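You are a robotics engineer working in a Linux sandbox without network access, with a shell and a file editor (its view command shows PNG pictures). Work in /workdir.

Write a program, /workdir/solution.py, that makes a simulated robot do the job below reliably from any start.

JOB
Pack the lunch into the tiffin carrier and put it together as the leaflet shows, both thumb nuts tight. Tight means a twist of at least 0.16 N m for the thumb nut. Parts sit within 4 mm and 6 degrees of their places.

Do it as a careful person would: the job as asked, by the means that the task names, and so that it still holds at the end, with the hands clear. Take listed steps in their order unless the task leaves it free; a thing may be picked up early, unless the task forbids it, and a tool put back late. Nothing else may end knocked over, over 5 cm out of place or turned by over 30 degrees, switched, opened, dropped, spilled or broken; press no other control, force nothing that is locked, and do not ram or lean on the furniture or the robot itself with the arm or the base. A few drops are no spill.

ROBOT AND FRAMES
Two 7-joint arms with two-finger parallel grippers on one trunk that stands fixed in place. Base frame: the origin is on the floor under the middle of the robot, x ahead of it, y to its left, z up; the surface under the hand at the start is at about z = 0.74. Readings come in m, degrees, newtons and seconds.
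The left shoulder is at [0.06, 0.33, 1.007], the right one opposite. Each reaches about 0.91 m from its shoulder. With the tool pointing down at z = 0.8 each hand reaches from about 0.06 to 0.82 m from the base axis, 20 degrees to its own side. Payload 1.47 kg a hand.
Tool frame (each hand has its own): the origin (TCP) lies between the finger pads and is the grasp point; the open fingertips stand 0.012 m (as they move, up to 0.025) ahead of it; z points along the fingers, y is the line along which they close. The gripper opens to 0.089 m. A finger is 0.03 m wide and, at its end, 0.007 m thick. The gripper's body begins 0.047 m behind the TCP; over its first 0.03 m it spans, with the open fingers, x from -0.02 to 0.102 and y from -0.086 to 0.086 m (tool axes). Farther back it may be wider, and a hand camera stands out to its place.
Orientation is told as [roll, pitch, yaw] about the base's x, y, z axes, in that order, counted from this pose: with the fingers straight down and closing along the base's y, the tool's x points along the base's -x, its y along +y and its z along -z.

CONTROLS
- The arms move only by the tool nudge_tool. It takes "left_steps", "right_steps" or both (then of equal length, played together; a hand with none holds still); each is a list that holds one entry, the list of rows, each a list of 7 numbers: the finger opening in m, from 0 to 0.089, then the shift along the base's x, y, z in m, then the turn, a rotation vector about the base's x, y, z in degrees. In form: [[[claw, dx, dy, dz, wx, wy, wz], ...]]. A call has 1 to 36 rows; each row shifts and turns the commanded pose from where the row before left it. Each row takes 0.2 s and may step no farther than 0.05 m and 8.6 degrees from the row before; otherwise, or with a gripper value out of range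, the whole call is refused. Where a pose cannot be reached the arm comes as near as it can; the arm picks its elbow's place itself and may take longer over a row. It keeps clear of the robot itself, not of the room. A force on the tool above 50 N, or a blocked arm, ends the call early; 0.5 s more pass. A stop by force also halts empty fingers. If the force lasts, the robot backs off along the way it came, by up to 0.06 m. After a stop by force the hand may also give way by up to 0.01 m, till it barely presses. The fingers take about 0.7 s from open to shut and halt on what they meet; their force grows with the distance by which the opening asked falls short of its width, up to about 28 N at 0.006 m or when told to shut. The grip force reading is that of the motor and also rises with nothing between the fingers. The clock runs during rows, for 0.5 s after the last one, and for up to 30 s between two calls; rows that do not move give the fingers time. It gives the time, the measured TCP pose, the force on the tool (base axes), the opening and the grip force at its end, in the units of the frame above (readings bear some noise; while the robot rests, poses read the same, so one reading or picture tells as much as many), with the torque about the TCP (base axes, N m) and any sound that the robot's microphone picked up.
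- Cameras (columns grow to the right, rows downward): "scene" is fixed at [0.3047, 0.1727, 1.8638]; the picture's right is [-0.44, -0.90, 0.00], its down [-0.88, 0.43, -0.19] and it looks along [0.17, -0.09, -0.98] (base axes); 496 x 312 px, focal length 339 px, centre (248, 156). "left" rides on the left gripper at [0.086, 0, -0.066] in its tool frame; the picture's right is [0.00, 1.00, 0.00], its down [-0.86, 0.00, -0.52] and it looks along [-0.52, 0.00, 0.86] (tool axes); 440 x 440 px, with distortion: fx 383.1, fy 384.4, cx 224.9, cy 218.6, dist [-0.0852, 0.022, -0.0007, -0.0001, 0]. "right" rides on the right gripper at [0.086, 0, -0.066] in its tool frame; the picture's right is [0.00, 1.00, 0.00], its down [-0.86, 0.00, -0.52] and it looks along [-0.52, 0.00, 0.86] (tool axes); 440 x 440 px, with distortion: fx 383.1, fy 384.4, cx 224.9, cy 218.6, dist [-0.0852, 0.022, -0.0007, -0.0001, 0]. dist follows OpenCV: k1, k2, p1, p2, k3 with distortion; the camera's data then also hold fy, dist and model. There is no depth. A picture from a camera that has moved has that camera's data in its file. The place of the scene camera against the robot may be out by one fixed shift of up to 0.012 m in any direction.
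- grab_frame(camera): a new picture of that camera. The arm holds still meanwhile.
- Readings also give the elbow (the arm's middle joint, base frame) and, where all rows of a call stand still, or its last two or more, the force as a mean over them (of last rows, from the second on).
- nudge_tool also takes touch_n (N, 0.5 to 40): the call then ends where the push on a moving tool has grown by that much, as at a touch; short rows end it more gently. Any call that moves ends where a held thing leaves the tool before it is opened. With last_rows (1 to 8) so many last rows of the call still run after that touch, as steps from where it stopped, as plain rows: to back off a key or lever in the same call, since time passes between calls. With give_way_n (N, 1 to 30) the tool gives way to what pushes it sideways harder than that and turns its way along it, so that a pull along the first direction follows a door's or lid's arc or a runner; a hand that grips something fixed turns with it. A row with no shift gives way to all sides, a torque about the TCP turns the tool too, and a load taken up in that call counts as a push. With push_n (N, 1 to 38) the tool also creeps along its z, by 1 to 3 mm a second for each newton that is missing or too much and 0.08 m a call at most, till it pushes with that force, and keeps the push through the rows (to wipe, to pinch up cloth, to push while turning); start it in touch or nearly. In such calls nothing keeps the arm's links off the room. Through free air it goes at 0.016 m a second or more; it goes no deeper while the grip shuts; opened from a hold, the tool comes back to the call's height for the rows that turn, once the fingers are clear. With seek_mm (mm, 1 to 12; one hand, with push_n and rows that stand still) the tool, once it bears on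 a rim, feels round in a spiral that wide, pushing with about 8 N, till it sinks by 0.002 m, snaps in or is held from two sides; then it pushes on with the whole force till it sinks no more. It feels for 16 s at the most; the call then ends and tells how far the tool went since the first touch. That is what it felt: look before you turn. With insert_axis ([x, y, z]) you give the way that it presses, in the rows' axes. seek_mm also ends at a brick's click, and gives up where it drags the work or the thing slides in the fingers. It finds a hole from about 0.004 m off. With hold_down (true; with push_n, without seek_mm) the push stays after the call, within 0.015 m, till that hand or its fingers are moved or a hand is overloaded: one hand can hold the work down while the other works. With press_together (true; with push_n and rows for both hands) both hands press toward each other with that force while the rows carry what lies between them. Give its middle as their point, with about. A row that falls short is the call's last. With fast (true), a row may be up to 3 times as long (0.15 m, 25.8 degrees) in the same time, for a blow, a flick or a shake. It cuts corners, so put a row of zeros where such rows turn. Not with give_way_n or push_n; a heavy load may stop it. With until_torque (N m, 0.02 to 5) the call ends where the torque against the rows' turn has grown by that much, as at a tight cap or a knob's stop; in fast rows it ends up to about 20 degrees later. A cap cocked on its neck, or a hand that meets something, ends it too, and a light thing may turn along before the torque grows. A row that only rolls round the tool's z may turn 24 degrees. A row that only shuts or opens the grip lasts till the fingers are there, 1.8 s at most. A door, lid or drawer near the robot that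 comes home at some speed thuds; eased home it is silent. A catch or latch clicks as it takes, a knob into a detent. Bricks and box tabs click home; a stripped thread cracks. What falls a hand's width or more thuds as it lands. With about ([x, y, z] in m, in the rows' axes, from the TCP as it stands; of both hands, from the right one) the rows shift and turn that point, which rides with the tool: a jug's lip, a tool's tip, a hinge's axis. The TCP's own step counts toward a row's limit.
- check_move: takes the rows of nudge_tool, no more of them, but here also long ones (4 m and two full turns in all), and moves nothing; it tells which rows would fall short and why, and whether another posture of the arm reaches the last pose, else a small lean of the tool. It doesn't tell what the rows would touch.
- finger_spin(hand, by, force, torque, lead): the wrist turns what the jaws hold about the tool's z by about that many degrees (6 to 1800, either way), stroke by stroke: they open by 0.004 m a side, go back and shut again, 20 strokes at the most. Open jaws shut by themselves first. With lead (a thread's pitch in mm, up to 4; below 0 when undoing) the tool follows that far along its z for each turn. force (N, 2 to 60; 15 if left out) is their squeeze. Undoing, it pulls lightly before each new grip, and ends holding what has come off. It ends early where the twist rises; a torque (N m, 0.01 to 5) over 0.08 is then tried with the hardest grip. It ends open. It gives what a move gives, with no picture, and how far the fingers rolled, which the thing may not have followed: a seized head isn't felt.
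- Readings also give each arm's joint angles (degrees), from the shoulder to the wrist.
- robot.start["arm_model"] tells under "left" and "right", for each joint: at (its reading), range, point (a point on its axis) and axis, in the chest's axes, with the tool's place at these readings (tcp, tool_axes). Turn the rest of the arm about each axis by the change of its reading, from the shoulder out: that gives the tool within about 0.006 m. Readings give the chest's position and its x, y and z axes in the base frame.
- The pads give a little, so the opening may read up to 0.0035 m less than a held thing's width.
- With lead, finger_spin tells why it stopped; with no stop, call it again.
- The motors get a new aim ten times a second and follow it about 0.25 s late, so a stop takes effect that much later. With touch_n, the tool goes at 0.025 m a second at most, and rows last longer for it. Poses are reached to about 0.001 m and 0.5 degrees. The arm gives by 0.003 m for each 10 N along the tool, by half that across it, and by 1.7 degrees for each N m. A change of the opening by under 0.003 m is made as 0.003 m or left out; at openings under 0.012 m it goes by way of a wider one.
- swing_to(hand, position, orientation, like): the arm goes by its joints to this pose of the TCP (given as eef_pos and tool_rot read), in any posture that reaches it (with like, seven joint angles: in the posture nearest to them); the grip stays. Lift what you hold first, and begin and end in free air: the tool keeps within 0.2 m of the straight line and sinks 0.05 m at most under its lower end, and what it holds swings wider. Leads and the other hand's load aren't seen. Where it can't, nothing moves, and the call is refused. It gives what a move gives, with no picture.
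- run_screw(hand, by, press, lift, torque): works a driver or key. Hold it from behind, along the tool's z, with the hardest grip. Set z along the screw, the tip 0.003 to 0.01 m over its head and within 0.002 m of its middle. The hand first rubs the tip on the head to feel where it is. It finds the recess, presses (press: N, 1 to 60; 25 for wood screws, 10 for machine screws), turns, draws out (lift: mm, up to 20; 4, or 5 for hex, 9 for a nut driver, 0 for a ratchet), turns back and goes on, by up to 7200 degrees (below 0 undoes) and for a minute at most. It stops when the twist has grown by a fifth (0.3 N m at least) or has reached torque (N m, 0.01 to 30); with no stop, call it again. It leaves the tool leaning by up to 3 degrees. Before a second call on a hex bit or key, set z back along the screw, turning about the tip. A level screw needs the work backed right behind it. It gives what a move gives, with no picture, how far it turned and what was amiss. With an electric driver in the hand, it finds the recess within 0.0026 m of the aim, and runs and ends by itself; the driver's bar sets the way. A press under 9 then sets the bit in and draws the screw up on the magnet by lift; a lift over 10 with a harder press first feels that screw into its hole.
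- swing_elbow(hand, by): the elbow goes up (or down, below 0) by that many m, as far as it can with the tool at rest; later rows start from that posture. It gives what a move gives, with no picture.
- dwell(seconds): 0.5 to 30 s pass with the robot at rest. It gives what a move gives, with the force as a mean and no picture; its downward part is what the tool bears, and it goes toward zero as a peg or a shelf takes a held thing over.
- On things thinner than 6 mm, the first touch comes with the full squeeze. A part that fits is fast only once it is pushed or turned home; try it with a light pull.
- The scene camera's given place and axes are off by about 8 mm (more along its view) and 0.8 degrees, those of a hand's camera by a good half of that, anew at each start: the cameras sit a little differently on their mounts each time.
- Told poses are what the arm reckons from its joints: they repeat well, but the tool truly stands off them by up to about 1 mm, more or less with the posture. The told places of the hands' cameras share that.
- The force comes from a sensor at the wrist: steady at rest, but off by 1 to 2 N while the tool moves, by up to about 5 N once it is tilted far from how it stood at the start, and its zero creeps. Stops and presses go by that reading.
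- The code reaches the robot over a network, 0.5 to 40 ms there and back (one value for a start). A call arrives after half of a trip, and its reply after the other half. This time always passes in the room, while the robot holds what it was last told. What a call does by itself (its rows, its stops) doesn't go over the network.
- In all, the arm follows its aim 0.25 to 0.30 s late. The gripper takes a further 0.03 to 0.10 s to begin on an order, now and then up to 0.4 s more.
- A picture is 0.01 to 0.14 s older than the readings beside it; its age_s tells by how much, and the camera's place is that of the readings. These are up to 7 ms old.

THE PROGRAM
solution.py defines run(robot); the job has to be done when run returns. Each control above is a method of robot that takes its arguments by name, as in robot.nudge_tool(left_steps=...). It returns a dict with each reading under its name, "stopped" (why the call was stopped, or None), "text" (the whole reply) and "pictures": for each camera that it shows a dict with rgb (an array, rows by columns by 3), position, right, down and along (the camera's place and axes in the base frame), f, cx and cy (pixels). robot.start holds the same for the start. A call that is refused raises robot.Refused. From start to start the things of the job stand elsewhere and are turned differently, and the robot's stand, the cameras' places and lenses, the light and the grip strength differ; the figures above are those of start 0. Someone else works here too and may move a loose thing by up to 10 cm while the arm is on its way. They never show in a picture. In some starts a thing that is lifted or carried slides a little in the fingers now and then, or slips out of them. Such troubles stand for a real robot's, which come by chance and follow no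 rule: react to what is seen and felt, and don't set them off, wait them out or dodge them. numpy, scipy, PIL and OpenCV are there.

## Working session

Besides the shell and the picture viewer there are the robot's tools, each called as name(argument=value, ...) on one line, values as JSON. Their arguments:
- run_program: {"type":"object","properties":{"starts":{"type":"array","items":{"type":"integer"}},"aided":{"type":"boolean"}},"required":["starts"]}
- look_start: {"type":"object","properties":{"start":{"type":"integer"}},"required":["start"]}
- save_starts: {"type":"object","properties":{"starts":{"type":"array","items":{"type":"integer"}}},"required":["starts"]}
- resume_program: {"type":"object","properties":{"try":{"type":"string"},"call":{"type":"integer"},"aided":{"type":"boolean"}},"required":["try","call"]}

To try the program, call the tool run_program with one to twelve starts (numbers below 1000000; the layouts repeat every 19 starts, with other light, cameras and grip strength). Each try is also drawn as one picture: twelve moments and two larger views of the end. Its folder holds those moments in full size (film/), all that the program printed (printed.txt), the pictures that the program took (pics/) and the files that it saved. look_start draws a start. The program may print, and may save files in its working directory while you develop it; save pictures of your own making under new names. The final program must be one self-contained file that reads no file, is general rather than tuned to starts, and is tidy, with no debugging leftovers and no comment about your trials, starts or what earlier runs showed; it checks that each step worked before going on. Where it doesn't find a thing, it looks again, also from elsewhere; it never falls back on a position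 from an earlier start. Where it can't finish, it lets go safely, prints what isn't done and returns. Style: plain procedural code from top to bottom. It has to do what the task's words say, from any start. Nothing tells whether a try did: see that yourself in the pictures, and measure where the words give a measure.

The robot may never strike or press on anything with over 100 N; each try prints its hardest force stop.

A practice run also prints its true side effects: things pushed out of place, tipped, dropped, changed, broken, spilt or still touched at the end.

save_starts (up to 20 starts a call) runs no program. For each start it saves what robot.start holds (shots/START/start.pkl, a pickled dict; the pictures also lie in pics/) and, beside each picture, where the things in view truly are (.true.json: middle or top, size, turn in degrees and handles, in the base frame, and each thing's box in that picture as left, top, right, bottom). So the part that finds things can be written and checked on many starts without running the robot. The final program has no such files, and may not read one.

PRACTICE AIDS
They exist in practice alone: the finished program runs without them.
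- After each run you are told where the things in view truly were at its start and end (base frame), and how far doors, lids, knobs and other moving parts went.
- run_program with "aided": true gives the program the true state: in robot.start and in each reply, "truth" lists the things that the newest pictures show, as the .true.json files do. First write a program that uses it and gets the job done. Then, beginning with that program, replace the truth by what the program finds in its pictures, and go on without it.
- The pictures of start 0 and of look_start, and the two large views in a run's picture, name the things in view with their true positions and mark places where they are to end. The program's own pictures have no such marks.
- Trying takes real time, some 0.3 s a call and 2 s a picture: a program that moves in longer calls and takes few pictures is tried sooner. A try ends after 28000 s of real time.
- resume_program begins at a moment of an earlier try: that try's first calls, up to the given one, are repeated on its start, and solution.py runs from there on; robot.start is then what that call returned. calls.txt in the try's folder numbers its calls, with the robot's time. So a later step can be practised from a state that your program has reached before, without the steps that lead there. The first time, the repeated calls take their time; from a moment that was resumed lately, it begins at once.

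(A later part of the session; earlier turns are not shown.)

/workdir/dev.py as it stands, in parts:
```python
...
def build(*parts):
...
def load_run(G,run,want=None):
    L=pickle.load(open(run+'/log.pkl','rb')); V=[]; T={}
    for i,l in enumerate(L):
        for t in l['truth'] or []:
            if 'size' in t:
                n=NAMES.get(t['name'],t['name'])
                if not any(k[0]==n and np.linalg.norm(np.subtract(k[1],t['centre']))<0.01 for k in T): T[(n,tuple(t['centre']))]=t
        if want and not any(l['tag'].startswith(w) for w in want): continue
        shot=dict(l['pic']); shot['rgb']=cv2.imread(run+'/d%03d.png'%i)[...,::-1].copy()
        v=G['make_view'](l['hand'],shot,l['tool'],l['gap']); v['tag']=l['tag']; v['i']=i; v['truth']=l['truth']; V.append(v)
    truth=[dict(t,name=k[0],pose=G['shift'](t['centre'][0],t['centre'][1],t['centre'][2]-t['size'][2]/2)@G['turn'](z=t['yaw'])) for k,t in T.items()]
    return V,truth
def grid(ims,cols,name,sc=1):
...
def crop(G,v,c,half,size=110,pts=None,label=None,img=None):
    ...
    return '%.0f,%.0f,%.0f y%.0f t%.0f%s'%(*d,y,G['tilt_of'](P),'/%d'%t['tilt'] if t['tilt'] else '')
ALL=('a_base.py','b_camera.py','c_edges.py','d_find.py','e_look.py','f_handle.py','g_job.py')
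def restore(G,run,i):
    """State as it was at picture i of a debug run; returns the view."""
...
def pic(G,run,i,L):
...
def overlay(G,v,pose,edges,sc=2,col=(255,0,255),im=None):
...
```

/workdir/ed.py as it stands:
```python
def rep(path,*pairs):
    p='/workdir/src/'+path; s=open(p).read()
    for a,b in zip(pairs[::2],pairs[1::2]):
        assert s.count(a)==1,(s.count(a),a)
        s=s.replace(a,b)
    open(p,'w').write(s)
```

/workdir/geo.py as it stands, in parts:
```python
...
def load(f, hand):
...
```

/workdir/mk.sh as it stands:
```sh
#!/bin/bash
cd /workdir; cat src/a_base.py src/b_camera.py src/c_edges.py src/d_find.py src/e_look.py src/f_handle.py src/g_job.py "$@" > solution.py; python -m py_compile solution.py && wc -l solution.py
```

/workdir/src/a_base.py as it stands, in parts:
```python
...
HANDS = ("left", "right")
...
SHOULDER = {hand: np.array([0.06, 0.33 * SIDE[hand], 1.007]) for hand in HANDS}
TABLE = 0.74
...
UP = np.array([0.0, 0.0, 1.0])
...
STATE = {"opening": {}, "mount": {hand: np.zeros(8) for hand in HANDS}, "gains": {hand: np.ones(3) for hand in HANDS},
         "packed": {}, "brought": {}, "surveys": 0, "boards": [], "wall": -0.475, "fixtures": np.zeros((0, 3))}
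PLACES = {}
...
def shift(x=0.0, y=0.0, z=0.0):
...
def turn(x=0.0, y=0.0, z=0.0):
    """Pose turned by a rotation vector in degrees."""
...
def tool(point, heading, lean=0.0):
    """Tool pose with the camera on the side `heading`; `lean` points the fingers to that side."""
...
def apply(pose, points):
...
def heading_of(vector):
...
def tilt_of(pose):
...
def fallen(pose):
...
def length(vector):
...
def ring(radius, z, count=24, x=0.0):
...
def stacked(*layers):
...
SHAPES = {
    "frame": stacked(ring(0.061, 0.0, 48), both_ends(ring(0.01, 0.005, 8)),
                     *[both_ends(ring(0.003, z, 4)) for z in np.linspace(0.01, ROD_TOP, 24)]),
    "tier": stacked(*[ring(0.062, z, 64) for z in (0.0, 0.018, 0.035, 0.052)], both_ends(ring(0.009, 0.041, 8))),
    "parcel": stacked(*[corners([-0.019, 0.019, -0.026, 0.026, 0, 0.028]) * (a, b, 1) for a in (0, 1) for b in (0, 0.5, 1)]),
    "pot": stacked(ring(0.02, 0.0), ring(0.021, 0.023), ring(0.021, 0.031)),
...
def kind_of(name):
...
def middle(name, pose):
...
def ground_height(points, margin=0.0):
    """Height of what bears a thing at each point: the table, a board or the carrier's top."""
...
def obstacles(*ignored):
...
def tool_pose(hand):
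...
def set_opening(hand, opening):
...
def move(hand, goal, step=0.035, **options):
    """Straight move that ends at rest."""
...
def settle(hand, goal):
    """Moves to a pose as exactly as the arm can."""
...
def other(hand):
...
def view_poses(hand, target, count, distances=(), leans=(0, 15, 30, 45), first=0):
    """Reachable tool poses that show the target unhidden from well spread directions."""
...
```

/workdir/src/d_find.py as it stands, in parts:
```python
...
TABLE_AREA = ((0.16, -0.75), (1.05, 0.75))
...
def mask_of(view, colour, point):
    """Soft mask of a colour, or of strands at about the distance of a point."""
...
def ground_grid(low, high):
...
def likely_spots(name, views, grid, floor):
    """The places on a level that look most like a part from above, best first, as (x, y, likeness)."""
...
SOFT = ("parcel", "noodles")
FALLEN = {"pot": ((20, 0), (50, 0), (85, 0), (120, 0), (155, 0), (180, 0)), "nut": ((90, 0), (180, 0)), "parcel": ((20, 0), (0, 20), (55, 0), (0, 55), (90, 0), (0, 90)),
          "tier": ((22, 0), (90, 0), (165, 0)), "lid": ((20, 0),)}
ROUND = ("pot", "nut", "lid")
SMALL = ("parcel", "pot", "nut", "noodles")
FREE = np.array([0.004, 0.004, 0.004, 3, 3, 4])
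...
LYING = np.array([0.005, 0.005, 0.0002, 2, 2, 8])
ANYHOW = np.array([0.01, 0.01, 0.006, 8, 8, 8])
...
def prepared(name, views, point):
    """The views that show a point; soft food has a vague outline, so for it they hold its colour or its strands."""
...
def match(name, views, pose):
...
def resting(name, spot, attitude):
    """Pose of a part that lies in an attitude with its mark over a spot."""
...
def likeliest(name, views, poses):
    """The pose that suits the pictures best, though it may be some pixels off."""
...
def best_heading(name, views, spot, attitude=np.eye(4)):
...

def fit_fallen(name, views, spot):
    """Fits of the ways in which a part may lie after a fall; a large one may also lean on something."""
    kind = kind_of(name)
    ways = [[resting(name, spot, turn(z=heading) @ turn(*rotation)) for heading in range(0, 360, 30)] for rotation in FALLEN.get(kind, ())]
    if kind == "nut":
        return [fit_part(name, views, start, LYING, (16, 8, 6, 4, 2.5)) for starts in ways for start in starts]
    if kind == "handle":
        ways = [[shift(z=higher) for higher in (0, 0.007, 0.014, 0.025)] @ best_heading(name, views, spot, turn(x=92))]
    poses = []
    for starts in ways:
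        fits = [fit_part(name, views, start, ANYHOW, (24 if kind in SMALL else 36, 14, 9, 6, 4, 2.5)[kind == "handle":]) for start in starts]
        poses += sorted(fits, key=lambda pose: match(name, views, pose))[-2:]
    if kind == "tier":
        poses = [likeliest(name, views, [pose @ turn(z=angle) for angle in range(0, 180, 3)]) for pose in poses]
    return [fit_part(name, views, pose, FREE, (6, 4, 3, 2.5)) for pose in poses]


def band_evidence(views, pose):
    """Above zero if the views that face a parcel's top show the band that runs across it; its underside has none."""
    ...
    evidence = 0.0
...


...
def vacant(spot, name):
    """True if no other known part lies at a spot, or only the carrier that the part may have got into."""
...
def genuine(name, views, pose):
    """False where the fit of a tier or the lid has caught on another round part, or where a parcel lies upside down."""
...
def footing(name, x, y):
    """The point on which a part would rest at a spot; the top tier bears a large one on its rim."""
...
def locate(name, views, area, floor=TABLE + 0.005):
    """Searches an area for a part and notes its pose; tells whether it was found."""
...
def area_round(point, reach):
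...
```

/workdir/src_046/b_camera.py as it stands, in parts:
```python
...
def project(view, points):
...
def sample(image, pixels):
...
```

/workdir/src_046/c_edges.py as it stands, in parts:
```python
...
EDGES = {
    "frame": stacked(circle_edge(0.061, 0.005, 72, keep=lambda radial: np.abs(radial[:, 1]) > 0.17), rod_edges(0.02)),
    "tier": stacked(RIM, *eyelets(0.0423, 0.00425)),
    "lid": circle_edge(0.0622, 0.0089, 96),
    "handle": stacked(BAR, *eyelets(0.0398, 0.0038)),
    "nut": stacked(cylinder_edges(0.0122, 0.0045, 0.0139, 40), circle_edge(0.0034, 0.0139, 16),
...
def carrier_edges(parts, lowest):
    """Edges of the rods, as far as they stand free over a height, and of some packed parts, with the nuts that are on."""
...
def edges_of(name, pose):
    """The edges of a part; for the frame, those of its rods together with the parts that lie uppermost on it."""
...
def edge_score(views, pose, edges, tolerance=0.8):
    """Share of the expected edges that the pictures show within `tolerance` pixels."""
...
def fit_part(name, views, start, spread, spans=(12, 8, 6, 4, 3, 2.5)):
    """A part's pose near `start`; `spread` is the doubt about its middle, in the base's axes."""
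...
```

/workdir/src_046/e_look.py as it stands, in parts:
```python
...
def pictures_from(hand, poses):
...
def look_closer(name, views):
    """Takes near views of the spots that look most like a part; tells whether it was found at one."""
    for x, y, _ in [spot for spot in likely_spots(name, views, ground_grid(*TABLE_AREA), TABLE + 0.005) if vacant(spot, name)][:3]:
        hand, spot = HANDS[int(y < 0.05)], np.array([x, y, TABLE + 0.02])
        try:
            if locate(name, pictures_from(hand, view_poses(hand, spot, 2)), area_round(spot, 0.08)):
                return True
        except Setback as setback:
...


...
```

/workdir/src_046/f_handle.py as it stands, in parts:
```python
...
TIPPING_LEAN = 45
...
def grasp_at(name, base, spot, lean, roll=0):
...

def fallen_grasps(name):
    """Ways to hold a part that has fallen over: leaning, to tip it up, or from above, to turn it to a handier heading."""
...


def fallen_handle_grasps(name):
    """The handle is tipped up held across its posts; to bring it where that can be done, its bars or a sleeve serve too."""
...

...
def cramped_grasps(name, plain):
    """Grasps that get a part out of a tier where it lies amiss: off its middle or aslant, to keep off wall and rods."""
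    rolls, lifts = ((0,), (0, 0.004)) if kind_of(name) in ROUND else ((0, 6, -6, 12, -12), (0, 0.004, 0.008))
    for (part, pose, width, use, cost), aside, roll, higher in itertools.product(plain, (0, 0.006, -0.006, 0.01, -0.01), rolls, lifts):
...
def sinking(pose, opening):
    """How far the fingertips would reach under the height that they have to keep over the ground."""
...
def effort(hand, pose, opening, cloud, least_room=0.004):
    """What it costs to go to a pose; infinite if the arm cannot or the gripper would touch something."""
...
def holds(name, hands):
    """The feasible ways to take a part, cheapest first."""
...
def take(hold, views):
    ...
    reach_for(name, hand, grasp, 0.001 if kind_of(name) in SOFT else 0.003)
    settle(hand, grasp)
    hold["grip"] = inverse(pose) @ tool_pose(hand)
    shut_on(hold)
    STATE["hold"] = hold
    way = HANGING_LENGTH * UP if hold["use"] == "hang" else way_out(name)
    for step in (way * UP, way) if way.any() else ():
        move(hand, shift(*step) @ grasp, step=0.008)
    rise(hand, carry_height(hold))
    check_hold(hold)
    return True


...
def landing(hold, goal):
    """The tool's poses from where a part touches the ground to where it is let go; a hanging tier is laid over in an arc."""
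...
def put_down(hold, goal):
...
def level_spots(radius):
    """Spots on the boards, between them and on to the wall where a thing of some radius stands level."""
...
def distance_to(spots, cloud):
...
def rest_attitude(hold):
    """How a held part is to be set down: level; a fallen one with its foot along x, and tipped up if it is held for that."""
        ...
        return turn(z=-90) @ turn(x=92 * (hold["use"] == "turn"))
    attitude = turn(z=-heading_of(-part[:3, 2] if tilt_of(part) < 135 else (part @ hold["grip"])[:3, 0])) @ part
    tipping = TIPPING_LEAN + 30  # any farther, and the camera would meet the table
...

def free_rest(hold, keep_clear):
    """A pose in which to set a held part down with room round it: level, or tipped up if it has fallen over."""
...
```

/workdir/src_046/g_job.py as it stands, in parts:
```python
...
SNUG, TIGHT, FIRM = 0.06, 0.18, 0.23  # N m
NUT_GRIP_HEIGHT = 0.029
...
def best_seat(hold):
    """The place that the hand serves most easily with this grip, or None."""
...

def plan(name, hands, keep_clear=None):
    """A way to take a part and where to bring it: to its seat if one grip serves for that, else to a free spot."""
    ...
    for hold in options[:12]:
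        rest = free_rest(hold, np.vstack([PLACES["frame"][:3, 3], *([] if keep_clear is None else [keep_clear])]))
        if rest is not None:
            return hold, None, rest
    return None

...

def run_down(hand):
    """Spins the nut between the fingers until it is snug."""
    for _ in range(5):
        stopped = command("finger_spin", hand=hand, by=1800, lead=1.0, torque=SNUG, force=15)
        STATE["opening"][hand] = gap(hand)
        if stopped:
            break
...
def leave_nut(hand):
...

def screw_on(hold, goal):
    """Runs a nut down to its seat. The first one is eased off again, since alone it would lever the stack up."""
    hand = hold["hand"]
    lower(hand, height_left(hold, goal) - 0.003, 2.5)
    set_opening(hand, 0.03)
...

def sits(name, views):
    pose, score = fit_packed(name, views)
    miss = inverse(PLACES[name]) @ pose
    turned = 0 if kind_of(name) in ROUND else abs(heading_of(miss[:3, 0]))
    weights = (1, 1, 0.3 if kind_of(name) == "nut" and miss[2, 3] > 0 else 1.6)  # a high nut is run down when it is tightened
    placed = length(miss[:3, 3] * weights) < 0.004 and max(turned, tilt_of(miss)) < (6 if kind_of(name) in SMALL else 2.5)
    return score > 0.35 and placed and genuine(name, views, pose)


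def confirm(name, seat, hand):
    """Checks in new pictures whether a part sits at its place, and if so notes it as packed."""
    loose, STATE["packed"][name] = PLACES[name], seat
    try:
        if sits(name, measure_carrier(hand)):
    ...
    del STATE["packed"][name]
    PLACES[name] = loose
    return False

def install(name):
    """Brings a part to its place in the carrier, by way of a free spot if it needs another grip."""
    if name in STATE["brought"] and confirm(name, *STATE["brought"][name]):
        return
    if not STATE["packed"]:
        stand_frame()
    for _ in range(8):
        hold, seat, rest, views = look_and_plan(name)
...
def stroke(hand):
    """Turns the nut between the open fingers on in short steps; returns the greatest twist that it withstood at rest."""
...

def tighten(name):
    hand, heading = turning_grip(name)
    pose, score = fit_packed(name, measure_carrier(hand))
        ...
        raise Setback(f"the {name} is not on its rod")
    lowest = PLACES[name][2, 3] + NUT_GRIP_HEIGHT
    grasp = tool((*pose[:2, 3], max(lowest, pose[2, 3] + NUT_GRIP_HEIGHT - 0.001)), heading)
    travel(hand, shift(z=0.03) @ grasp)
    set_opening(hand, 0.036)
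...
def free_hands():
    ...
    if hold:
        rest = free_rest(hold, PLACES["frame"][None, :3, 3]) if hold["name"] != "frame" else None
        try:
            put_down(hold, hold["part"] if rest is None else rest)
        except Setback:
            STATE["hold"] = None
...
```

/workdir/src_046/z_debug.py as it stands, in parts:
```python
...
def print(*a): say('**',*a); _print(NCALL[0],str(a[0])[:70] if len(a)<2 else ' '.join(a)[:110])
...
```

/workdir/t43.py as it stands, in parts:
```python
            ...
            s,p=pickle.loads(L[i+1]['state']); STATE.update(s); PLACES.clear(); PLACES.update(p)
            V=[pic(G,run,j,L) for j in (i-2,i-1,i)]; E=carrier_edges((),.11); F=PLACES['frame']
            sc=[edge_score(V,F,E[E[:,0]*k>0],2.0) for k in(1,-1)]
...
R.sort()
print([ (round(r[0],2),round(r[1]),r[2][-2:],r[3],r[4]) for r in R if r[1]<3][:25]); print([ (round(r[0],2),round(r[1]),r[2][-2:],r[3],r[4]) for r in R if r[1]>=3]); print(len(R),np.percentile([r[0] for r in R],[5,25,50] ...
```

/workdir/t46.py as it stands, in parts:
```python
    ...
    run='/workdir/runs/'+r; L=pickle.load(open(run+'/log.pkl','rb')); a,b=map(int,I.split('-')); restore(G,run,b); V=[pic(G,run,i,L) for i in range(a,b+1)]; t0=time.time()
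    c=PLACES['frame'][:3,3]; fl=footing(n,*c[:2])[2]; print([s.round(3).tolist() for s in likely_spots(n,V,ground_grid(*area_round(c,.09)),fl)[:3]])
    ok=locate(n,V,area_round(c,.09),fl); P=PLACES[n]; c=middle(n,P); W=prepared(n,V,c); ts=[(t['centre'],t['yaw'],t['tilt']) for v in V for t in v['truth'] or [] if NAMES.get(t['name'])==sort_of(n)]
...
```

View /workdir/v/a.png

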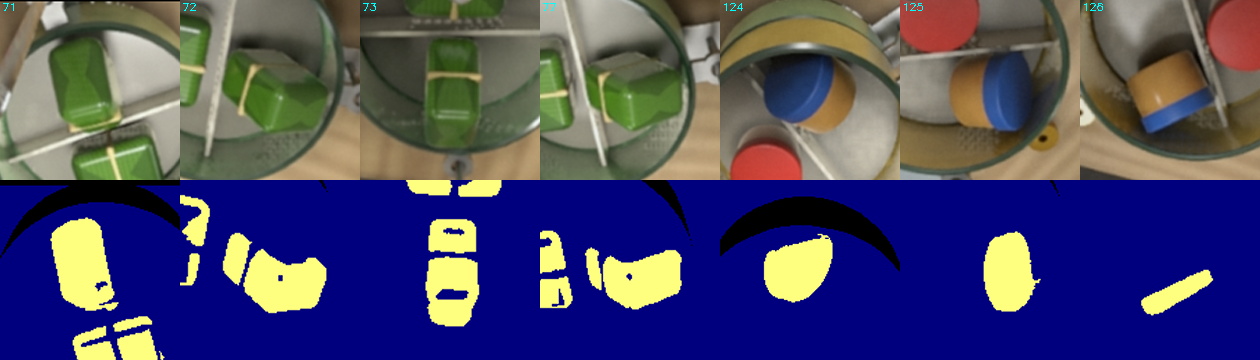

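```bash
cd /workdir && python - <<'EOF'
from ed import rep
import re
s=open('src/d_find.py').read()
a=s.index('FALLEN = {'); b=s.index('ROUND = (')
s=s[:a]+'''FALLEN = {"nut": (90, 180), "tier": (22, 90, 165), "lid": (20,)}  # tilts in which a part may lie after a fall
COLOURED = {"parcel": EDGES["parcel"], "pot": stacked(ring(0.0207, 0.0226), ring(0.0207, 0.031))}
'''+s[b:]
a=s.index('def fit_fallen'); b=s.index('def band_evidence')
s=s[:a]+'''def skin(solid, random, count=400):
    """Points spread evenly over a convex solid, and the normals there."""
    hull = ConvexHull(solid)
    triangles = solid[hull.simplices]
    areas = np.cumsum(length(np.cross(*np.diff(triangles, axis=1).swapaxes(0, 1))))
    chosen = np.searchsorted(areas, (np.arange(count) + 0.5) / count * areas[-1])
    return (random.dirichlet((1, 1, 1), count)[..., None] * triangles[chosen]).sum(axis=1), hull.equations[chosen, :3]


def fit_colour(name, views, spot):
    """Searches all attitudes for those in which a parcel, or a pot's cap, covers its colour in the pictures best."""
    random, parcel, own_middle = np.random.default_rng(0), kind_of(name) == "parcel", middle(name, np.eye(4))
    points, normals = skin(COLOURED[kind_of(name)] - own_middle, random)
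    masks = [1 - view["image"][..., 0] / 150 if parcel else mask_of(view, name.split()[0], spot) for view in views]

    def cover(attitudes, centres):
        turned, total = attitudes.as_matrix().swapaxes(1, 2), 0.0
        places, facing = points @ turned + centres[:, None], normals @ turned * (parcel | (normals[:, 2:] > -0.9))
        for view, mask in zip(views, masks):
            toward = view["camera"][:3, 3] - spot
            pixels = project(view, places.reshape(-1, 3)).reshape(len(centres), -1, 2)
            total += (sample((mask - 0.4) * view["free"], pixels) * np.maximum(0, facing @ toward / length(toward) - 0.1)).sum(axis=1)
        return total
    attitudes, centres = Rotation.from_quat(random.normal(size=(256, 4))), np.tile(spot + 0.02 * UP, (256, 1))
    for count, reach in ((256, 1.0), (128, 0.8), (64, 0.6), (32, 0.4), (16, 0.3), (16, 0.2), (16, 0.1)):
        for _ in range(5):
            steps = reach * random.normal(size=(count, 512 // count, 6)) * (np.arange(512 // count) > 0)[:, None]
            parents, steps = np.arange(512) * count // 512, steps.reshape(-1, 6)
            attitudes, centres = Rotation.from_rotvec(0.35 * steps[:, 3:]) * attitudes[parents], centres[parents] + 0.005 * steps[:, :3]
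            scores = cover(attitudes, centres).reshape(count, -1)
            best = (scores.argmax(axis=1) + np.arange(count) * scores.shape[1])[np.argsort(-scores.max(axis=1))]
            attitudes, centres = attitudes[best], centres[best]
    return [shift(*centre) @ turn(*attitude) @ shift(*-own_middle) for centre, attitude in zip(centres[:5], attitudes.as_rotvec(degrees=True))]


def fit_fallen(name, views, spot):
    """Fits of the ways in which a part may lie after a fall, or lean on something."""
    kind = kind_of(name)
    ways = [[resting(name, spot, turn(z=heading) @ turn(x=tilt)) for heading in range(0, 360, 30)] for tilt in FALLEN.get(kind, ())]
    if kind == "nut":
        return [fit_part(name, views, start, LYING, (16, 8, 6, 4, 2.5)) for starts in ways for start in starts]
    if kind == "handle":
        ways = [[shift(z=higher) for higher in (0, 0.007, 0.014, 0.025)] @ best_heading(name, views, spot, turn(x=92))]
    poses = fit_colour(name, views, spot) if kind in COLOURED else []
    for starts in ways:
        fits = [fit_part(name, views, start, ANYHOW, (36, 14, 9, 6, 4, 2.5)[kind == "handle":]) for start in starts]
        poses += sorted(fits, key=lambda pose: match(name, views, pose))[-2:]
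    if kind == "tier":
        poses = [likeliest(name, views, [pose @ turn(z=angle) for angle in range(0, 180, 3)]) for pose in poses]
    return [fit_part(name, views, pose, FREE, (6, 4, 3, 2.5)) for pose in poses]


'''+s[b:]
open('src/d_find.py','w').write(s)
EOF
sed -i "s/    c=PLACES\['frame'\]\[:3,3\]; fl=/    STATE['packed'].pop(n,0); c=PLACES['frame'][:3,3]; fl=/" t46.py
python t46.py 047_start60 "parcel 2" 71-73  047_start60 "parcel 2" 77-78 047_start60 "parcel 2" 58-70 047_start65 "blue pot" 124-126 047_start65 "blue pot" 106-118 | sed 's/np.float64//g'
```

```text
[[0.414, 0.076, 0.499], [0.412, 0.15, 0.326]]
047_start60 71-73 False [0.414 0.089 0.78 ] y152 t24 m0.29 ([0.417, 0.091, 0.787], -86.0, 93) 2.6s
[[0.413, 0.078, 0.492], [0.409, 0.148, 0.426]]
047_start60 77-78 False [0.414 0.089 0.78 ] y152 t24 m0.42 ([0.417, 0.091, 0.787], -86.0, 93) 1.8s
[[0.407, 0.08, 0.465], [0.411, 0.146, 0.433]]
047_start60 58-70 False [0.268 0.111 0.754] y126 t0 m0.00 ([0.409, 0.147, 0.766], 98.0, 0) 4.0s
[[0.427, 0.144, 0.576]]
047_start65 124-126 True [0.432 0.151 0.823] y69 t62 m0.74 ([0.432, 0.15, 0.823], -23.0, 62) 2.1s
  holds 0 [] 0.1s
[[0.425, 0.142, 0.463]]
047_start65 106-118 True [0.432 0.15  0.823] y-5 t62 m0.71 ([0.432, 0.15, 0.823], -23.0, 62) 3.0s
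  holds 0 [] 0.1s
```

View /workdir/v/a.png

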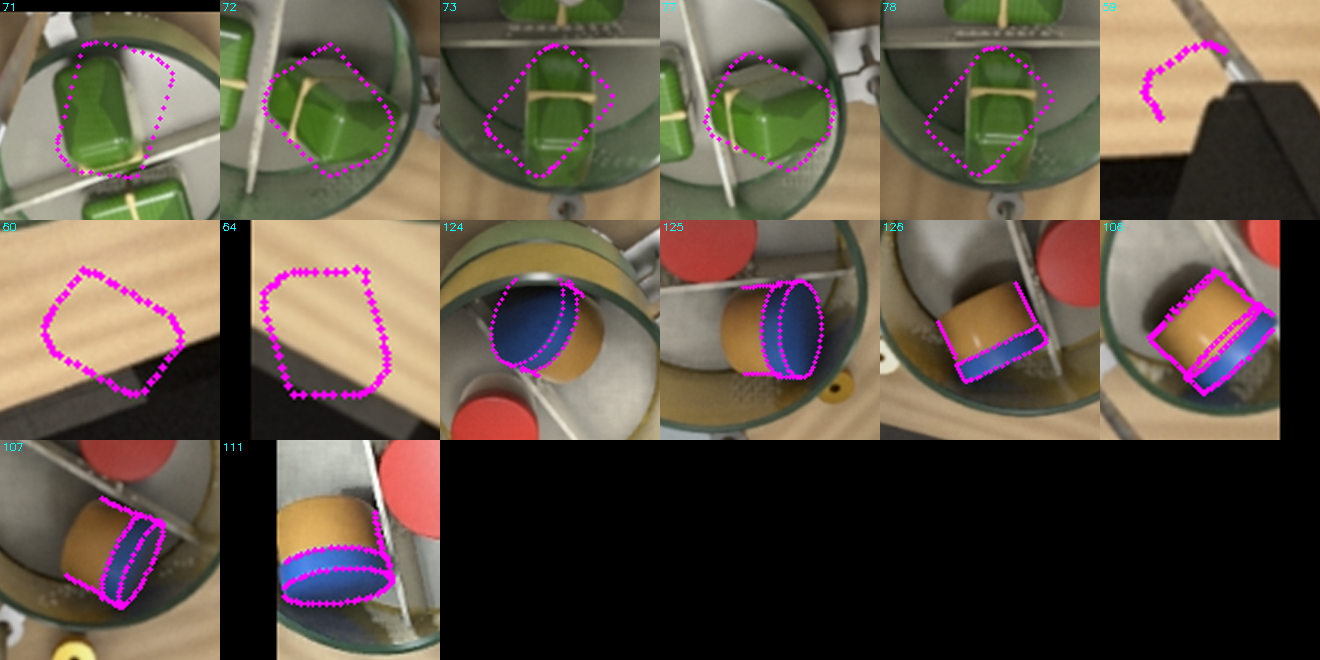

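```bash
cd /workdir && cat > t47.py <<'EOF'
from dev import *
G=build(*ALL); globals().update({k:v for k,v in G.items() if k not in('grid',)}); run='/workdir/runs/047_start60'; n='parcel 2'; ims=[]
L=pickle.load(open(run+'/log.pkl','rb'))
for a,b in((71,73),(77,78),(58,70)):
    restore(G,run,78); f=footing(n,.414,.076); V=prepared(n,[pic(G,run,i,L) for i in range(a,b+1)],f+.01*UP)
    for p in fit_colour(n,V,f)[:3]:
        q=fit_part(n,V,p,FREE,(6,4,3,2.5))
        print(a,*[(middle(n,r).round(3),r[:3,1].round(2),round(tilt_of(r)),round(float(match(n,V,r)),2)) for r in (p,q)])
    if a==71: ims+=[crop(G,v,middle(n,p),.05,220,img=overlay(G,v,q,edges_of(n,p),1,(0,255,255),overlay(G,v,p,edges_of(n,p),1))) for v in V]+[crop(G,v,middle(n,p),.05,220,img=np.dstack([v['image'],v['image'][...,0]]).astype(np.uint8)) for v in V]
grid(ims,6,'a')
EOF
python t47.py | sed 's/array//g'
```

```text
71 (([0.416, 0.087, 0.783]), ([-0.23, -0.85,  0.47]), 30, 0.4) (([0.415, 0.087, 0.781]), ([-0.11, -0.82,  0.56]), 37, 0.47)
71 (([0.416, 0.087, 0.783]), ([-0.24, -0.85,  0.47]), 30, 0.4) (([0.415, 0.087, 0.781]), ([-0.11, -0.83,  0.55]), 37, 0.48)
71 (([0.416, 0.087, 0.783]), ([-0.26, -0.84,  0.48]), 29, 0.39) (([0.415, 0.087, 0.781]), ([-0.12, -0.82,  0.56]), 36, 0.47)
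77 (([0.416, 0.089, 0.783]), ([-0.28, -0.88,  0.4 ]), 24, 0.36) (([0.417, 0.089, 0.783]), ([-0.26, -0.85,  0.46]), 28, 0.4)
77 (([0.416, 0.089, 0.783]), ([-0.28, -0.88,  0.38]), 24, 0.36) (([0.417, 0.09 , 0.784]), ([-0.27, -0.85,  0.45]), 28, 0.4)
77 (([0.415, 0.088, 0.783]), ([-0.28, -0.86,  0.43]), 27, 0.4) (([0.416, 0.089, 0.783]), ([-0.23, -0.84,  0.49]), 31, 0.43)
58 (([0.407, 0.088, 0.777]), ([-0.11,  0.99,  0.01]), 118, 0.43) (([0.407, 0.091, 0.777]), ([0.03, 1.  , 0.03]), 116, 0.55)
58 (([0.409, 0.09 , 0.782]), ([-0.1 , -0.99,  0.03]), 117, 0.57) (([0.413, 0.091, 0.787]), ([-0.11, -0.99, -0.08]), 112, 0.68)
58 (([0.41 , 0.09 , 0.777]), ([-0.23, -0.96,  0.16]), 32, 0.36) (([0.413, 0.09 , 0.781]), ([-0.34, -0.91,  0.25]), 28, 0.53)
```

View /workdir/v/a.png

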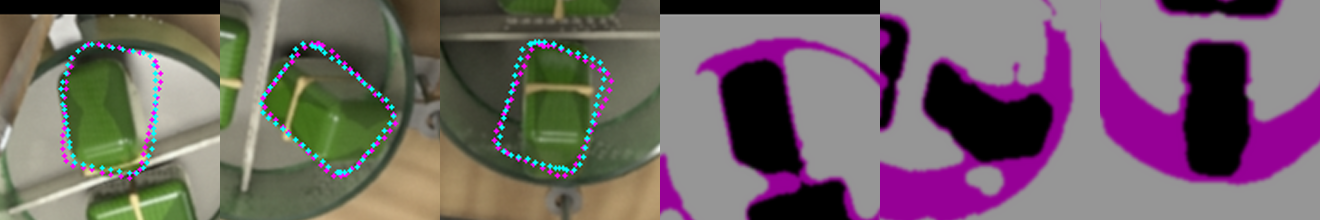

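```bash
cd /workdir && python - <<'EOF'
s=open('src/d_find.py').read()
a=s.index('def fit_colour'); b=s.index('def fit_fallen')
s=s[:a]+'''def evolve(merit, centre, random):
    """The best attitudes and centres for a merit: many are varied at random, and ever fewer of them go on."""
    attitudes, centres = Rotation.from_quat(random.normal(size=(512, 4))), np.tile(centre, (512, 1))
    for count, reach in [(512, 0.0)] + 5 * [(128, 0.8)] + 5 * [(64, 0.5)] + 4 * [(32, 0.3)] + 4 * [(16, 0.15)]:
        parents, broods = np.divmod(np.arange(512), 512 // count)
        steps = reach * random.normal(size=(512, 6)) * (broods[:, None] > 0)
        attitudes, centres = Rotation.from_rotvec(0.3 * steps[:, 3:]) * attitudes[parents], centres[parents] + 0.005 * steps[:, :3]
        scores = merit(attitudes, centres).reshape(count, -1)
        best = (scores.argmax(axis=1) + np.flatnonzero(broods == 0))[np.argsort(-scores.max(axis=1))]
        attitudes, centres = attitudes[best], centres[best]
    return attitudes, centres


def fit_colour(name, views, spot):
    """Searches all attitudes for those in which a parcel, or a pot's cap, covers its colour in the pictures best."""
    random, parcel, own_middle = np.random.default_rng(0), kind_of(name) == "parcel", middle(name, np.eye(4))
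    points, normals = skin(COLOURED[kind_of(name)] - own_middle, random)
    masks = [1 - view["image"][..., 0] / 150 if parcel else mask_of(view, name.split()[0], spot) for view in views]

    def cover(attitudes, centres):
        turned, total = attitudes.as_matrix().swapaxes(1, 2), 0.0
        places, facing = points @ turned + centres[:, None], normals @ turned * (parcel | (normals[:, 2:] > -0.9))
        for view, mask in zip(views, masks):
            toward = view["camera"][:3, 3] - spot
            pixels = project(view, places.reshape(-1, 3)).reshape(len(centres), -1, 2)
            total += (sample((mask - 0.4) * view["free"], pixels) * np.maximum(0, facing @ toward / length(toward))).sum(axis=1)
        return total
    attitudes, centres = evolve(cover, evolve(cover, spot + 0.02 * UP, random)[1][0], random)
    return [shift(*centre) @ turn(*attitude) @ shift(*-own_middle) for centre, attitude in zip(centres, attitudes.as_rotvec(degrees=True))]


'''+s[b:]
open('src/d_find.py','w').write(s.replace('count=400','count=300'))
EOF
python t47.py | sed 's/array//g'; python t46.py 047_start60 "parcel 2" 71-73  047_start60 "parcel 2" 77-78 047_start60 "parcel 2" 58-70 047_start65 "blue pot" 124-126 047_start65 "blue pot" 106-118 | sed 's/np.float64//g'
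```

```text
71 (([0.421, 0.089, 0.786]), ([ 0.01, -0.56,  0.83]), 91, 0.56) (([0.42 , 0.09 , 0.786]), ([ 0.1 , -0.53,  0.84]), 89, 0.65)
71 (([0.42 , 0.09 , 0.785]), ([ 0.04, -0.59,  0.81]), 91, 0.56) (([0.42 , 0.09 , 0.786]), ([ 0.11, -0.53,  0.84]), 88, 0.62)
71 (([0.421, 0.089, 0.786]), ([-0.  , -0.56,  0.83]), 92, 0.5) (([0.42 , 0.09 , 0.786]), ([ 0.11, -0.52,  0.84]), 88, 0.62)
77 (([0.421, 0.09 , 0.784]), ([ 0.04, -0.54,  0.84]), 91, 0.61) (([0.42 , 0.091, 0.787]), ([ 0.1 , -0.53,  0.84]), 89, 0.73)
77 (([0.42 , 0.089, 0.784]), ([ 0.08, -0.55,  0.83]), 88, 0.61) (([0.42 , 0.091, 0.786]), ([ 0.1 , -0.54,  0.84]), 90, 0.73)
77 (([0.42 , 0.089, 0.784]), ([ 0.04, -0.55,  0.83]), 90, 0.57) (([0.42 , 0.091, 0.786]), ([ 0.1 , -0.54,  0.84]), 89, 0.73)
58 (([0.412, 0.089, 0.783]), ([-0.35,  0.5 , -0.79]), 115, 0.57) (([0.413, 0.09 , 0.785]), ([-0.23,  0.49, -0.84]), 108, 0.71)
58 (([0.411, 0.089, 0.783]), ([-0.38,  0.49, -0.78]), 117, 0.59) (([0.413, 0.09 , 0.785]), ([-0.25,  0.49, -0.84]), 110, 0.7)
58 (([0.413, 0.089, 0.787]), ([-0.37,  0.58, -0.73]), 117, 0.5) (([0.413, 0.09 , 0.785]), ([-0.24,  0.53, -0.82]), 110, 0.73)
[[0.414, 0.076, 0.499], [0.412, 0.15, 0.326]]
047_start60 71-73 True [0.418 0.09  0.786] y-90 t89 m0.61 ([0.417, 0.091, 0.787], -86.0, 93) 3.0s
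  holds 7 [('tip', 'right', (0.061), (2.4)), ('turn', 'left', (0.061), (3.21)), ('turn', 'right', (0.061), (3.22))] 0.8s
[[0.413, 0.078, 0.492], [0.409, 0.148, 0.426]]
047_start60 77-78 True [0.42  0.091 0.787] y-81 t89 m0.74 ([0.417, 0.091, 0.787], -86.0, 93) 2.0s
  holds 0 [] 0.7s
[[0.407, 0.08, 0.465], [0.411, 0.146, 0.433]]
047_start60 58-70 True [0.415 0.09  0.785] y76 t72 m0.67 ([0.417, 0.091, 0.787], -86.0, 93) 4.5s
  holds 0 [] 0.8s
[[0.427, 0.144, 0.576]]
047_start65 124-126 True [0.432 0.151 0.823] y167 t62 m0.75 ([0.432, 0.15, 0.823], -23.0, 62) 2.1s
  holds 0 [] 0.1s
[[0.425, 0.142, 0.463]]
047_start65 106-118 True [0.432 0.15  0.823] y154 t62 m0.72 ([0.432, 0.15, 0.823], -23.0, 62) 2.8s
  holds 0 [] 0.1s
```

```bash
cd /workdir && sed -i 's/carrier_edges((),.11)/carrier_edges((),.155)/; s/if r\[1\]<3\]\[:25\])/if r[1]<3 and r[4]<10][:12])/' t43.py && python t43.py | sed 's/np.float64//g'
```

```text
[((0.61), -1, '44', 260, 6), ((0.66), 0, '52', 211, 9), ((0.66), 1, '57', 48, 1), ((0.66), 1, '53', 130, 7), ((0.67), 0, '57', 167, 8), ((0.67), 1, '65', 181, 5), ((0.68), -1, '44', 166, 6), ((0.69), -1, '44', 220, 6), ((0.69), 1, '69', 80, 3), ((0.71), 1, '64', 229, 5), ((0.72), 1, '54', 150, 6), ((0.72), 1, '67', 267, 9)]
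[((0.07), 10, '58', 66, 1), ((0.11), 9, '58', 162, 1), ((0.12), 9, '58', 118, 1), ((0.12), 10, '58', 96, 1), ((0.13), 9, '58', 140, 1), ((0.13), 10, '58', 74, 1)]
428 [0.62121212 0.78018825 0.84259259]
```

```bash
cd /workdir && python - <<'EOF'
from ed import rep
s=open('src/f_handle.py').read()
a=s.index('def fallen_grasps'); b=s.index('def fallen_handle_grasps')
s=s[:a]+'''def closing_lines(name):
    """The directions in which the jaws can shut on a fallen part, each with the part's width there."""
    pose, size = PLACES[name], np.ptp(SHAPES[kind_of(name)], axis=0)
    if kind_of(name) not in ROUND:
        return zip(pose[:3, :3].T, size)
    sides = np.cross([UP] if tilt_of(pose) < 135 else ring(1, 0, 12)[:6], pose[:3, 2])
    return [(side / length(side), size[0]) for side in sides] + [(pose[:3, 2], size[2])]


def fallen_grasps(name):
    """Ways to hold a part that has fallen over: leaning, to tip it up, or from above, to turn it to a handier heading."""
    pose = PLACES[name]
    for (line, width), sign, lean in itertools.product(closing_lines(name), (1, -1), (TIPPING_LEAN, 0, 15, -15)):
        slope = np.degrees(np.arcsin(np.clip(sign * line[2], -1, 1)))
        base = shift(*middle(name, pose)) @ turn(z=heading_of(sign * line) + 90) @ turn(x=-slope)
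        tipping = lean == TIPPING_LEAN
        if abs(slope) < 40 and (not tipping or abs(slope) < 20 and (base[:3, 0] @ pose[:3, 2] < -0.5 or tilt_of(pose) > 135)):
            cost = (not tipping) + abs(slope) / 60 + 0.3 * abs(line @ pose[:3, 2])
            yield pose, grasp_at(name, base, (0, 0, 0, 0), lean), width, "tip" if tipping else "turn", cost


'''+s[b:]
a=s.index('def free_rest');
s=s[:a]+'''def free_rests(hold, keep_clear):
    """Poses in which to set a held part down with room round it, the handiest first."""
    name, hand = hold["name"], hold["hand"]
    radius = length(SHAPES[kind_of(name)][:, :2]).max()
    cloud, spots = obstacles(name), level_spots(min(radius, 0.04) + 0.012)
    room = np.minimum(distance_to(spots, cloud) - radius, distance_to(spots, keep_clear) - max(0.13, radius + 0.09))
    reach = {side: length((spots - SHOULDER[side])[:, :2]) for side in HANDS}
    cost = 8 * np.maximum(0, 0.06 - room) + np.abs(reach[hand] - 0.52) + np.maximum(0, reach[other(hand)] - 0.66) / 2
    attitude, opening, offered = rest_attitude(hold), hold["width"] + 0.012, []
    for spot in spots[room > 0.012][np.argsort(cost[room > 0.012])]:
        if any(length(spot - earlier) < spacing for earlier, spacing in offered):
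            continue
        options = []
        for angle in (0, 30, -30) if hold["use"] == "turn" else range(0, 360, 30):
            goal = resting(name, spot, turn(z=heading_of(spot - SHOULDER[hand]) + angle) @ attitude)
            goal = shift(z=max(0.0, sinking(landing(hold, goal)[-1], opening))) @ goal
            wobbly = name == "handle" and np.ptp(ground_height(apply(goal, SHAPES[name] * 1.1))) > 0
            options.append((np.inf if wobbly else max(effort(hand, pose, opening, cloud) for pose in landing(hold, goal)[::7]), angle, goal))
        feasible = min(options)[0] < np.inf
        offered.append((spot, 0.045 if feasible else 0.025))
        if feasible:
            yield min(options)[2]
'''
open('src/f_handle.py','w').write(s)
rep('g_job.py','''def plan(name, hands, keep_clear=None):''','''def leads_on(name, rest):
    """True if a part that is set down in a pose can be taken from there to its seat, or to be tipped up."""
    settled = rest if fallen(rest) else resting(name, footing(name, *middle(name, rest)[:2]), turn(z=heading_of(rest[:3, 0])))
    present, PLACES[name] = PLACES[name], settled
    useful = any(hold["use"] == "tip" or hold["use"] == "fit" and best_seat(hold) is not None for hold in holds(name, HANDS))
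    PLACES[name] = present
    return useful


def plan(name, hands, keep_clear=None):''',
'''        rest = free_rest(hold, np.vstack([PLACES["frame"][:3, 3], *([] if keep_clear is None else [keep_clear])]))
        if rest is not None:
            return hold, None, rest
''','''        rests = free_rests(hold, np.vstack([PLACES["frame"][:3, 3], *([] if keep_clear is None else [keep_clear])]))
        for first in rests:
            return hold, None, next((rest for rest in itertools.chain([first], rests) if keep_clear is not None or leads_on(name, rest)), first)
''','''        rest = free_rest(hold, PLACES["frame"][None, :3, 3]) if hold["name"] != "frame" else None
        try:
            put_down(hold, hold["part"] if rest is None else rest)
''','''        try:
            put_down(hold, hold["part"] if hold["name"] == "frame" else next(free_rests(hold, PLACES["frame"][None, :3, 3]), hold["part"]))
''',
'''def screw_on(hold, goal):
    """Runs a nut down to its seat. The first one is eased off again, since alone it would lever the stack up."""
    hand = hold["hand"]
''','''def spin_home(name, hand):
    """Runs a nut down to its seat. The first one is eased off again, since alone it would lever the stack up."""
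    run_down(hand)
    if name == "nut 1":
        set_opening(hand, 0.0)
        move(hand, tool_pose(hand) @ turn(z=-70))
    leave_nut(hand)


def screw_on(hold, goal):
    hand = hold["hand"]
''','''    run_down(hand)
    if hold["name"] == "nut 1":
        set_opening(hand, 0.0)
        move(hand, tool_pose(hand) @ turn(z=-70))
    leave_nut(hand)
''','''    spin_home(hold["name"], hand)
''',
'''def sits(name, views):
''','''def on_both_rods(views):
    """False if the carrier's fit has followed a part that has missed one of the rods."""
    rods = carrier_edges((), 0.155)
    return min(edge_score(views, PLACES["frame"], rods[side * rods[:, 0] > 0], 2.0) for side in (1, -1)) > 0.22


def sits(name, views):
''','''    return score > 0.35 and placed and genuine(name, views, pose)
''','''    return score > 0.35 and placed and genuine(name, views, pose) and (kind_of(name) not in ("tier", "handle") or on_both_rods(views))
''','''    loose, STATE["packed"][name] = PLACES[name], seat
''','''    before, STATE["packed"][name] = dict(PLACES), seat
''','''    PLACES[name] = loose
''','''    PLACES.update(before)
''',
'''confirm(name, *STATE["brought"][name]):
        return
''','''confirm(name, *STATE["brought"][name]):
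        if kind_of(name) == "nut":
            spin_home(name, reach_nut(name))
        return
''',
'''def tighten(name):
    hand, heading''','''def reach_nut(name):
    """Brings open fingers round a nut on its rod; returns the hand."""
    hand, heading''','''    lowest = PLACES[name][2, 3] + NUT_GRIP_HEIGHT
    grasp = tool((*pose[:2, 3], max(lowest, pose[2, 3] + NUT_GRIP_HEIGHT - 0.001)), heading)
''','''    grasp = tool((*pose[:2, 3], max(PLACES[name][2, 3], pose[2, 3] - 0.001) + NUT_GRIP_HEIGHT), heading)
''','''    settle(hand, grasp)
    for _ in range(8):
        withstood = stroke(hand)
        if withstood >= TIGHT and tool_pose(hand)[2, 3] < lowest + 0.003:
''','''    settle(hand, grasp)
    return hand


def tighten(name):
    hand = reach_nut(name)
    heading = heading_of(tool_pose(hand)[:3, 0])
    for _ in range(8):
        withstood = stroke(hand)
        if withstood >= TIGHT and tool_pose(hand)[2, 3] < PLACES[name][2, 3] + NUT_GRIP_HEIGHT + 0.003:
''','''  # a high nut is run down when it is tightened''','''  # a high nut has yet to be run down''')
rep('e_look.py','''    """Takes near views of the spots that look most like a part; tells whether it was found at one."""
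    for x, y, _ in [spot for spot in likely_spots(name, views, ground_grid(*TABLE_AREA), TABLE + 0.005) if vacant(spot, name)][:3]:
        hand, spot = HANDS[int(y < 0.05)], np.array([x, y, TABLE + 0.02])
        try:
            if locate(name, pictures_from(hand, view_poses(hand, spot, 2)), area_round(spot, 0.08)):
''','''    """Takes near views of the spots that look most like a part, and of the carrier; tells whether it was found at one."""
    spots = [spot for spot in likely_spots(name, views, ground_grid(*TABLE_AREA), TABLE + 0.005) if vacant(spot, name)][:3]
    for x, y, _ in spots + [PLACES["frame"][:3, 3] for _ in range(bool(STATE["packed"]))]:
        hand, spot = HANDS[int(y < 0.05)], footing(name, x, y)
        try:
            if locate(name, pictures_from(hand, view_poses(hand, spot + 0.02 * UP, 3)), area_round(spot, 0.08), spot[2]):
''')
rep('f_handle.py','''    rolls, lifts = ((0,), (0, 0.004)) if kind_of(name) in ROUND else''','''    rolls, lifts = ((0,), (0, 0.004)) if kind_of(name) in ROUND and not fallen(PLACES[name]) else''')
EOF
python t46.py 047_start60 "parcel 2" 71-73  047_start60 "parcel 2" 77-78 047_start65 "blue pot" 124-126  | sed 's/np.float64//g'; cat t37.py
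```

```text
[[0.414, 0.076, 0.499], [0.412, 0.15, 0.326]]
047_start60 71-73 True [0.418 0.09  0.786] y-90 t89 m0.61 ([0.417, 0.091, 0.787], -86.0, 93) 2.3s
  holds 158 [('turn', 'right', (0.028), (1.75)), ('turn', 'left', (0.028), (1.82)), ('turn', 'left', (0.028), (1.83))] 1.6s
[[0.413, 0.078, 0.492], [0.409, 0.148, 0.426]]
047_start60 77-78 True [0.42  0.091 0.787] y-81 t89 m0.74 ([0.417, 0.091, 0.787], -86.0, 93) 1.6s
  holds 152 [('turn', 'left', (0.028), (1.95)), ('turn', 'left', (0.028), (1.98)), ('turn', 'right', (0.028), (2.05))] 1.6s
[[0.427, 0.144, 0.576]]
047_start65 124-126 True [0.432 0.151 0.823] y167 t62 m0.75 ([0.432, 0.15, 0.823], -23.0, 62) 2.0s
  holds 6 [('turn', 'left', (0.031), (3.47)), ('turn', 'left', (0.031), (3.48)), ('turn', 'left', (0.031), (3.66))] 1.1s
"""t37.py RUN name i0-i1: locate, then plan."""
from dev import *
G=build(*ALL); globals().update({k:v for k,v in G.items() if k not in('grid',)}); run='/workdir/runs/'+sys.argv[1]; n=sys.argv[2]
L=pickle.load(open(run+'/log.pkl','rb'))
a,b=map(int,sys.argv[3].split('-')); restore(G,run,b); V=[pic(G,run,i,L) for i in range(a,b+1)]; G['look_closer']=lambda *a:False
if b-a>3: find_loose_parts(V)
else: locate(n,V,area_round(PLACES[n][:3,3],.14),.745)
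print('way',way_out(n))
for k in range(4):
    t=time.time(); H=holds(n,HANDS); print([(h['hand'],h['use'],round(float(h['cost']),2),round(float(h['width']),3)) for h in H[:6]])
    p=plan(n,HANDS)
    if not p: print('none'); break
    h,seat,rest=p; print(h['hand'],h['use'],'lean %.0f'%(180-tilt_of(h['part']@h['grip'])),'seat' if seat is not None else (rest[:3,3].round(3),'y%.0f t%.0f'%(heading_of(rest[:3,0]),tilt_of(rest)),posture(h['hand'],landing(h,rest)[-1])[0].round()),'%.1fs'%(time.time()-t))
    if seat is not None: break
    PLACES[n]=rest if fallen(rest) else shift(*rest[:2,3],ground_height(rest[None,:3,3])[0])@turn(z=heading_of(rest[:3,0]))
```

```bash
cd /workdir && python - <<'EOF'
from ed import rep
rep('f_handle.py','''    attitude = turn(z=-heading_of(-part[:3, 2] if''','''    line = (part @ hold["grip"])[:3, 1]
    part = turn(x=np.degrees(np.arcsin(line[2]))) @ turn(z=-90 - heading_of(line)) @ part
    attitude = turn(z=-heading_of(-part[:3, 2] if''')
import pickle
for r,c in (('64',682),('62',468)):
    L=pickle.load(open('runs/047_start%s/log.pkl'%r,'rb')); print([i for i,l in enumerate(L) if c-6<l['call']<=c])
EOF
python t37.py 047_start60 "parcel 2" 77-78
```

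```text
[129, 130]
[91, 92]
way [0. 0. 0.]
[('left', 'turn', 1.94, 0.028), ('left', 'turn', 1.97, 0.028), ('right', 'turn', 2.04, 0.028), ('right', 'turn', 2.05, 0.028), ('left', 'turn', 2.11, 0.028), ('left', 'turn', 2.15, 0.028)]
left turn lean 11 (array([0.579, 0.216, 0.771]), 'y-81 t78', array([ 13.,  24.,   0., 117.,   0.,  39., -60.])) 4.2s
[('left', 'turn', 1.58, 0.028), ('left', 'turn', 1.58, 0.028), ('left', 'turn', 1.6, 0.028), ('left', 'turn', 1.6, 0.038), ('left', 'turn', 1.6, 0.038), ('left', 'turn', 1.61, 0.038)]
left turn lean 12 (array([0.579, 0.216, 0.772]), 'y-73 t90', array([ 13.,  24.,   0., 117.,   0.,  39., -60.])) 1.1s
[('left', 'turn', 1.37, 0.028), ('left', 'turn', 1.37, 0.028), ('left', 'turn', 1.39, 0.028), ('left', 'turn', 1.43, 0.028), ('left', 'turn', 1.44, 0.028), ('left', 'turn', 1.46, 0.028)]
left turn lean 0 (array([0.579, 0.216, 0.772]), 'y-73 t90', array([ 13.,  24.,   0., 117.,   0.,  39., -60.])) 1.2s
[('left', 'turn', 1.37, 0.028), ('left', 'turn', 1.37, 0.028), ('left', 'turn', 1.39, 0.028), ('left', 'turn', 1.43, 0.028), ('left', 'turn', 1.44, 0.028), ('left', 'turn', 1.46, 0.028)]
left turn lean 0 (array([0.579, 0.216, 0.772]), 'y-73 t90', array([ 13.,  24.,   0., 117.,   0.,  39., -60.])) 1.1s
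```

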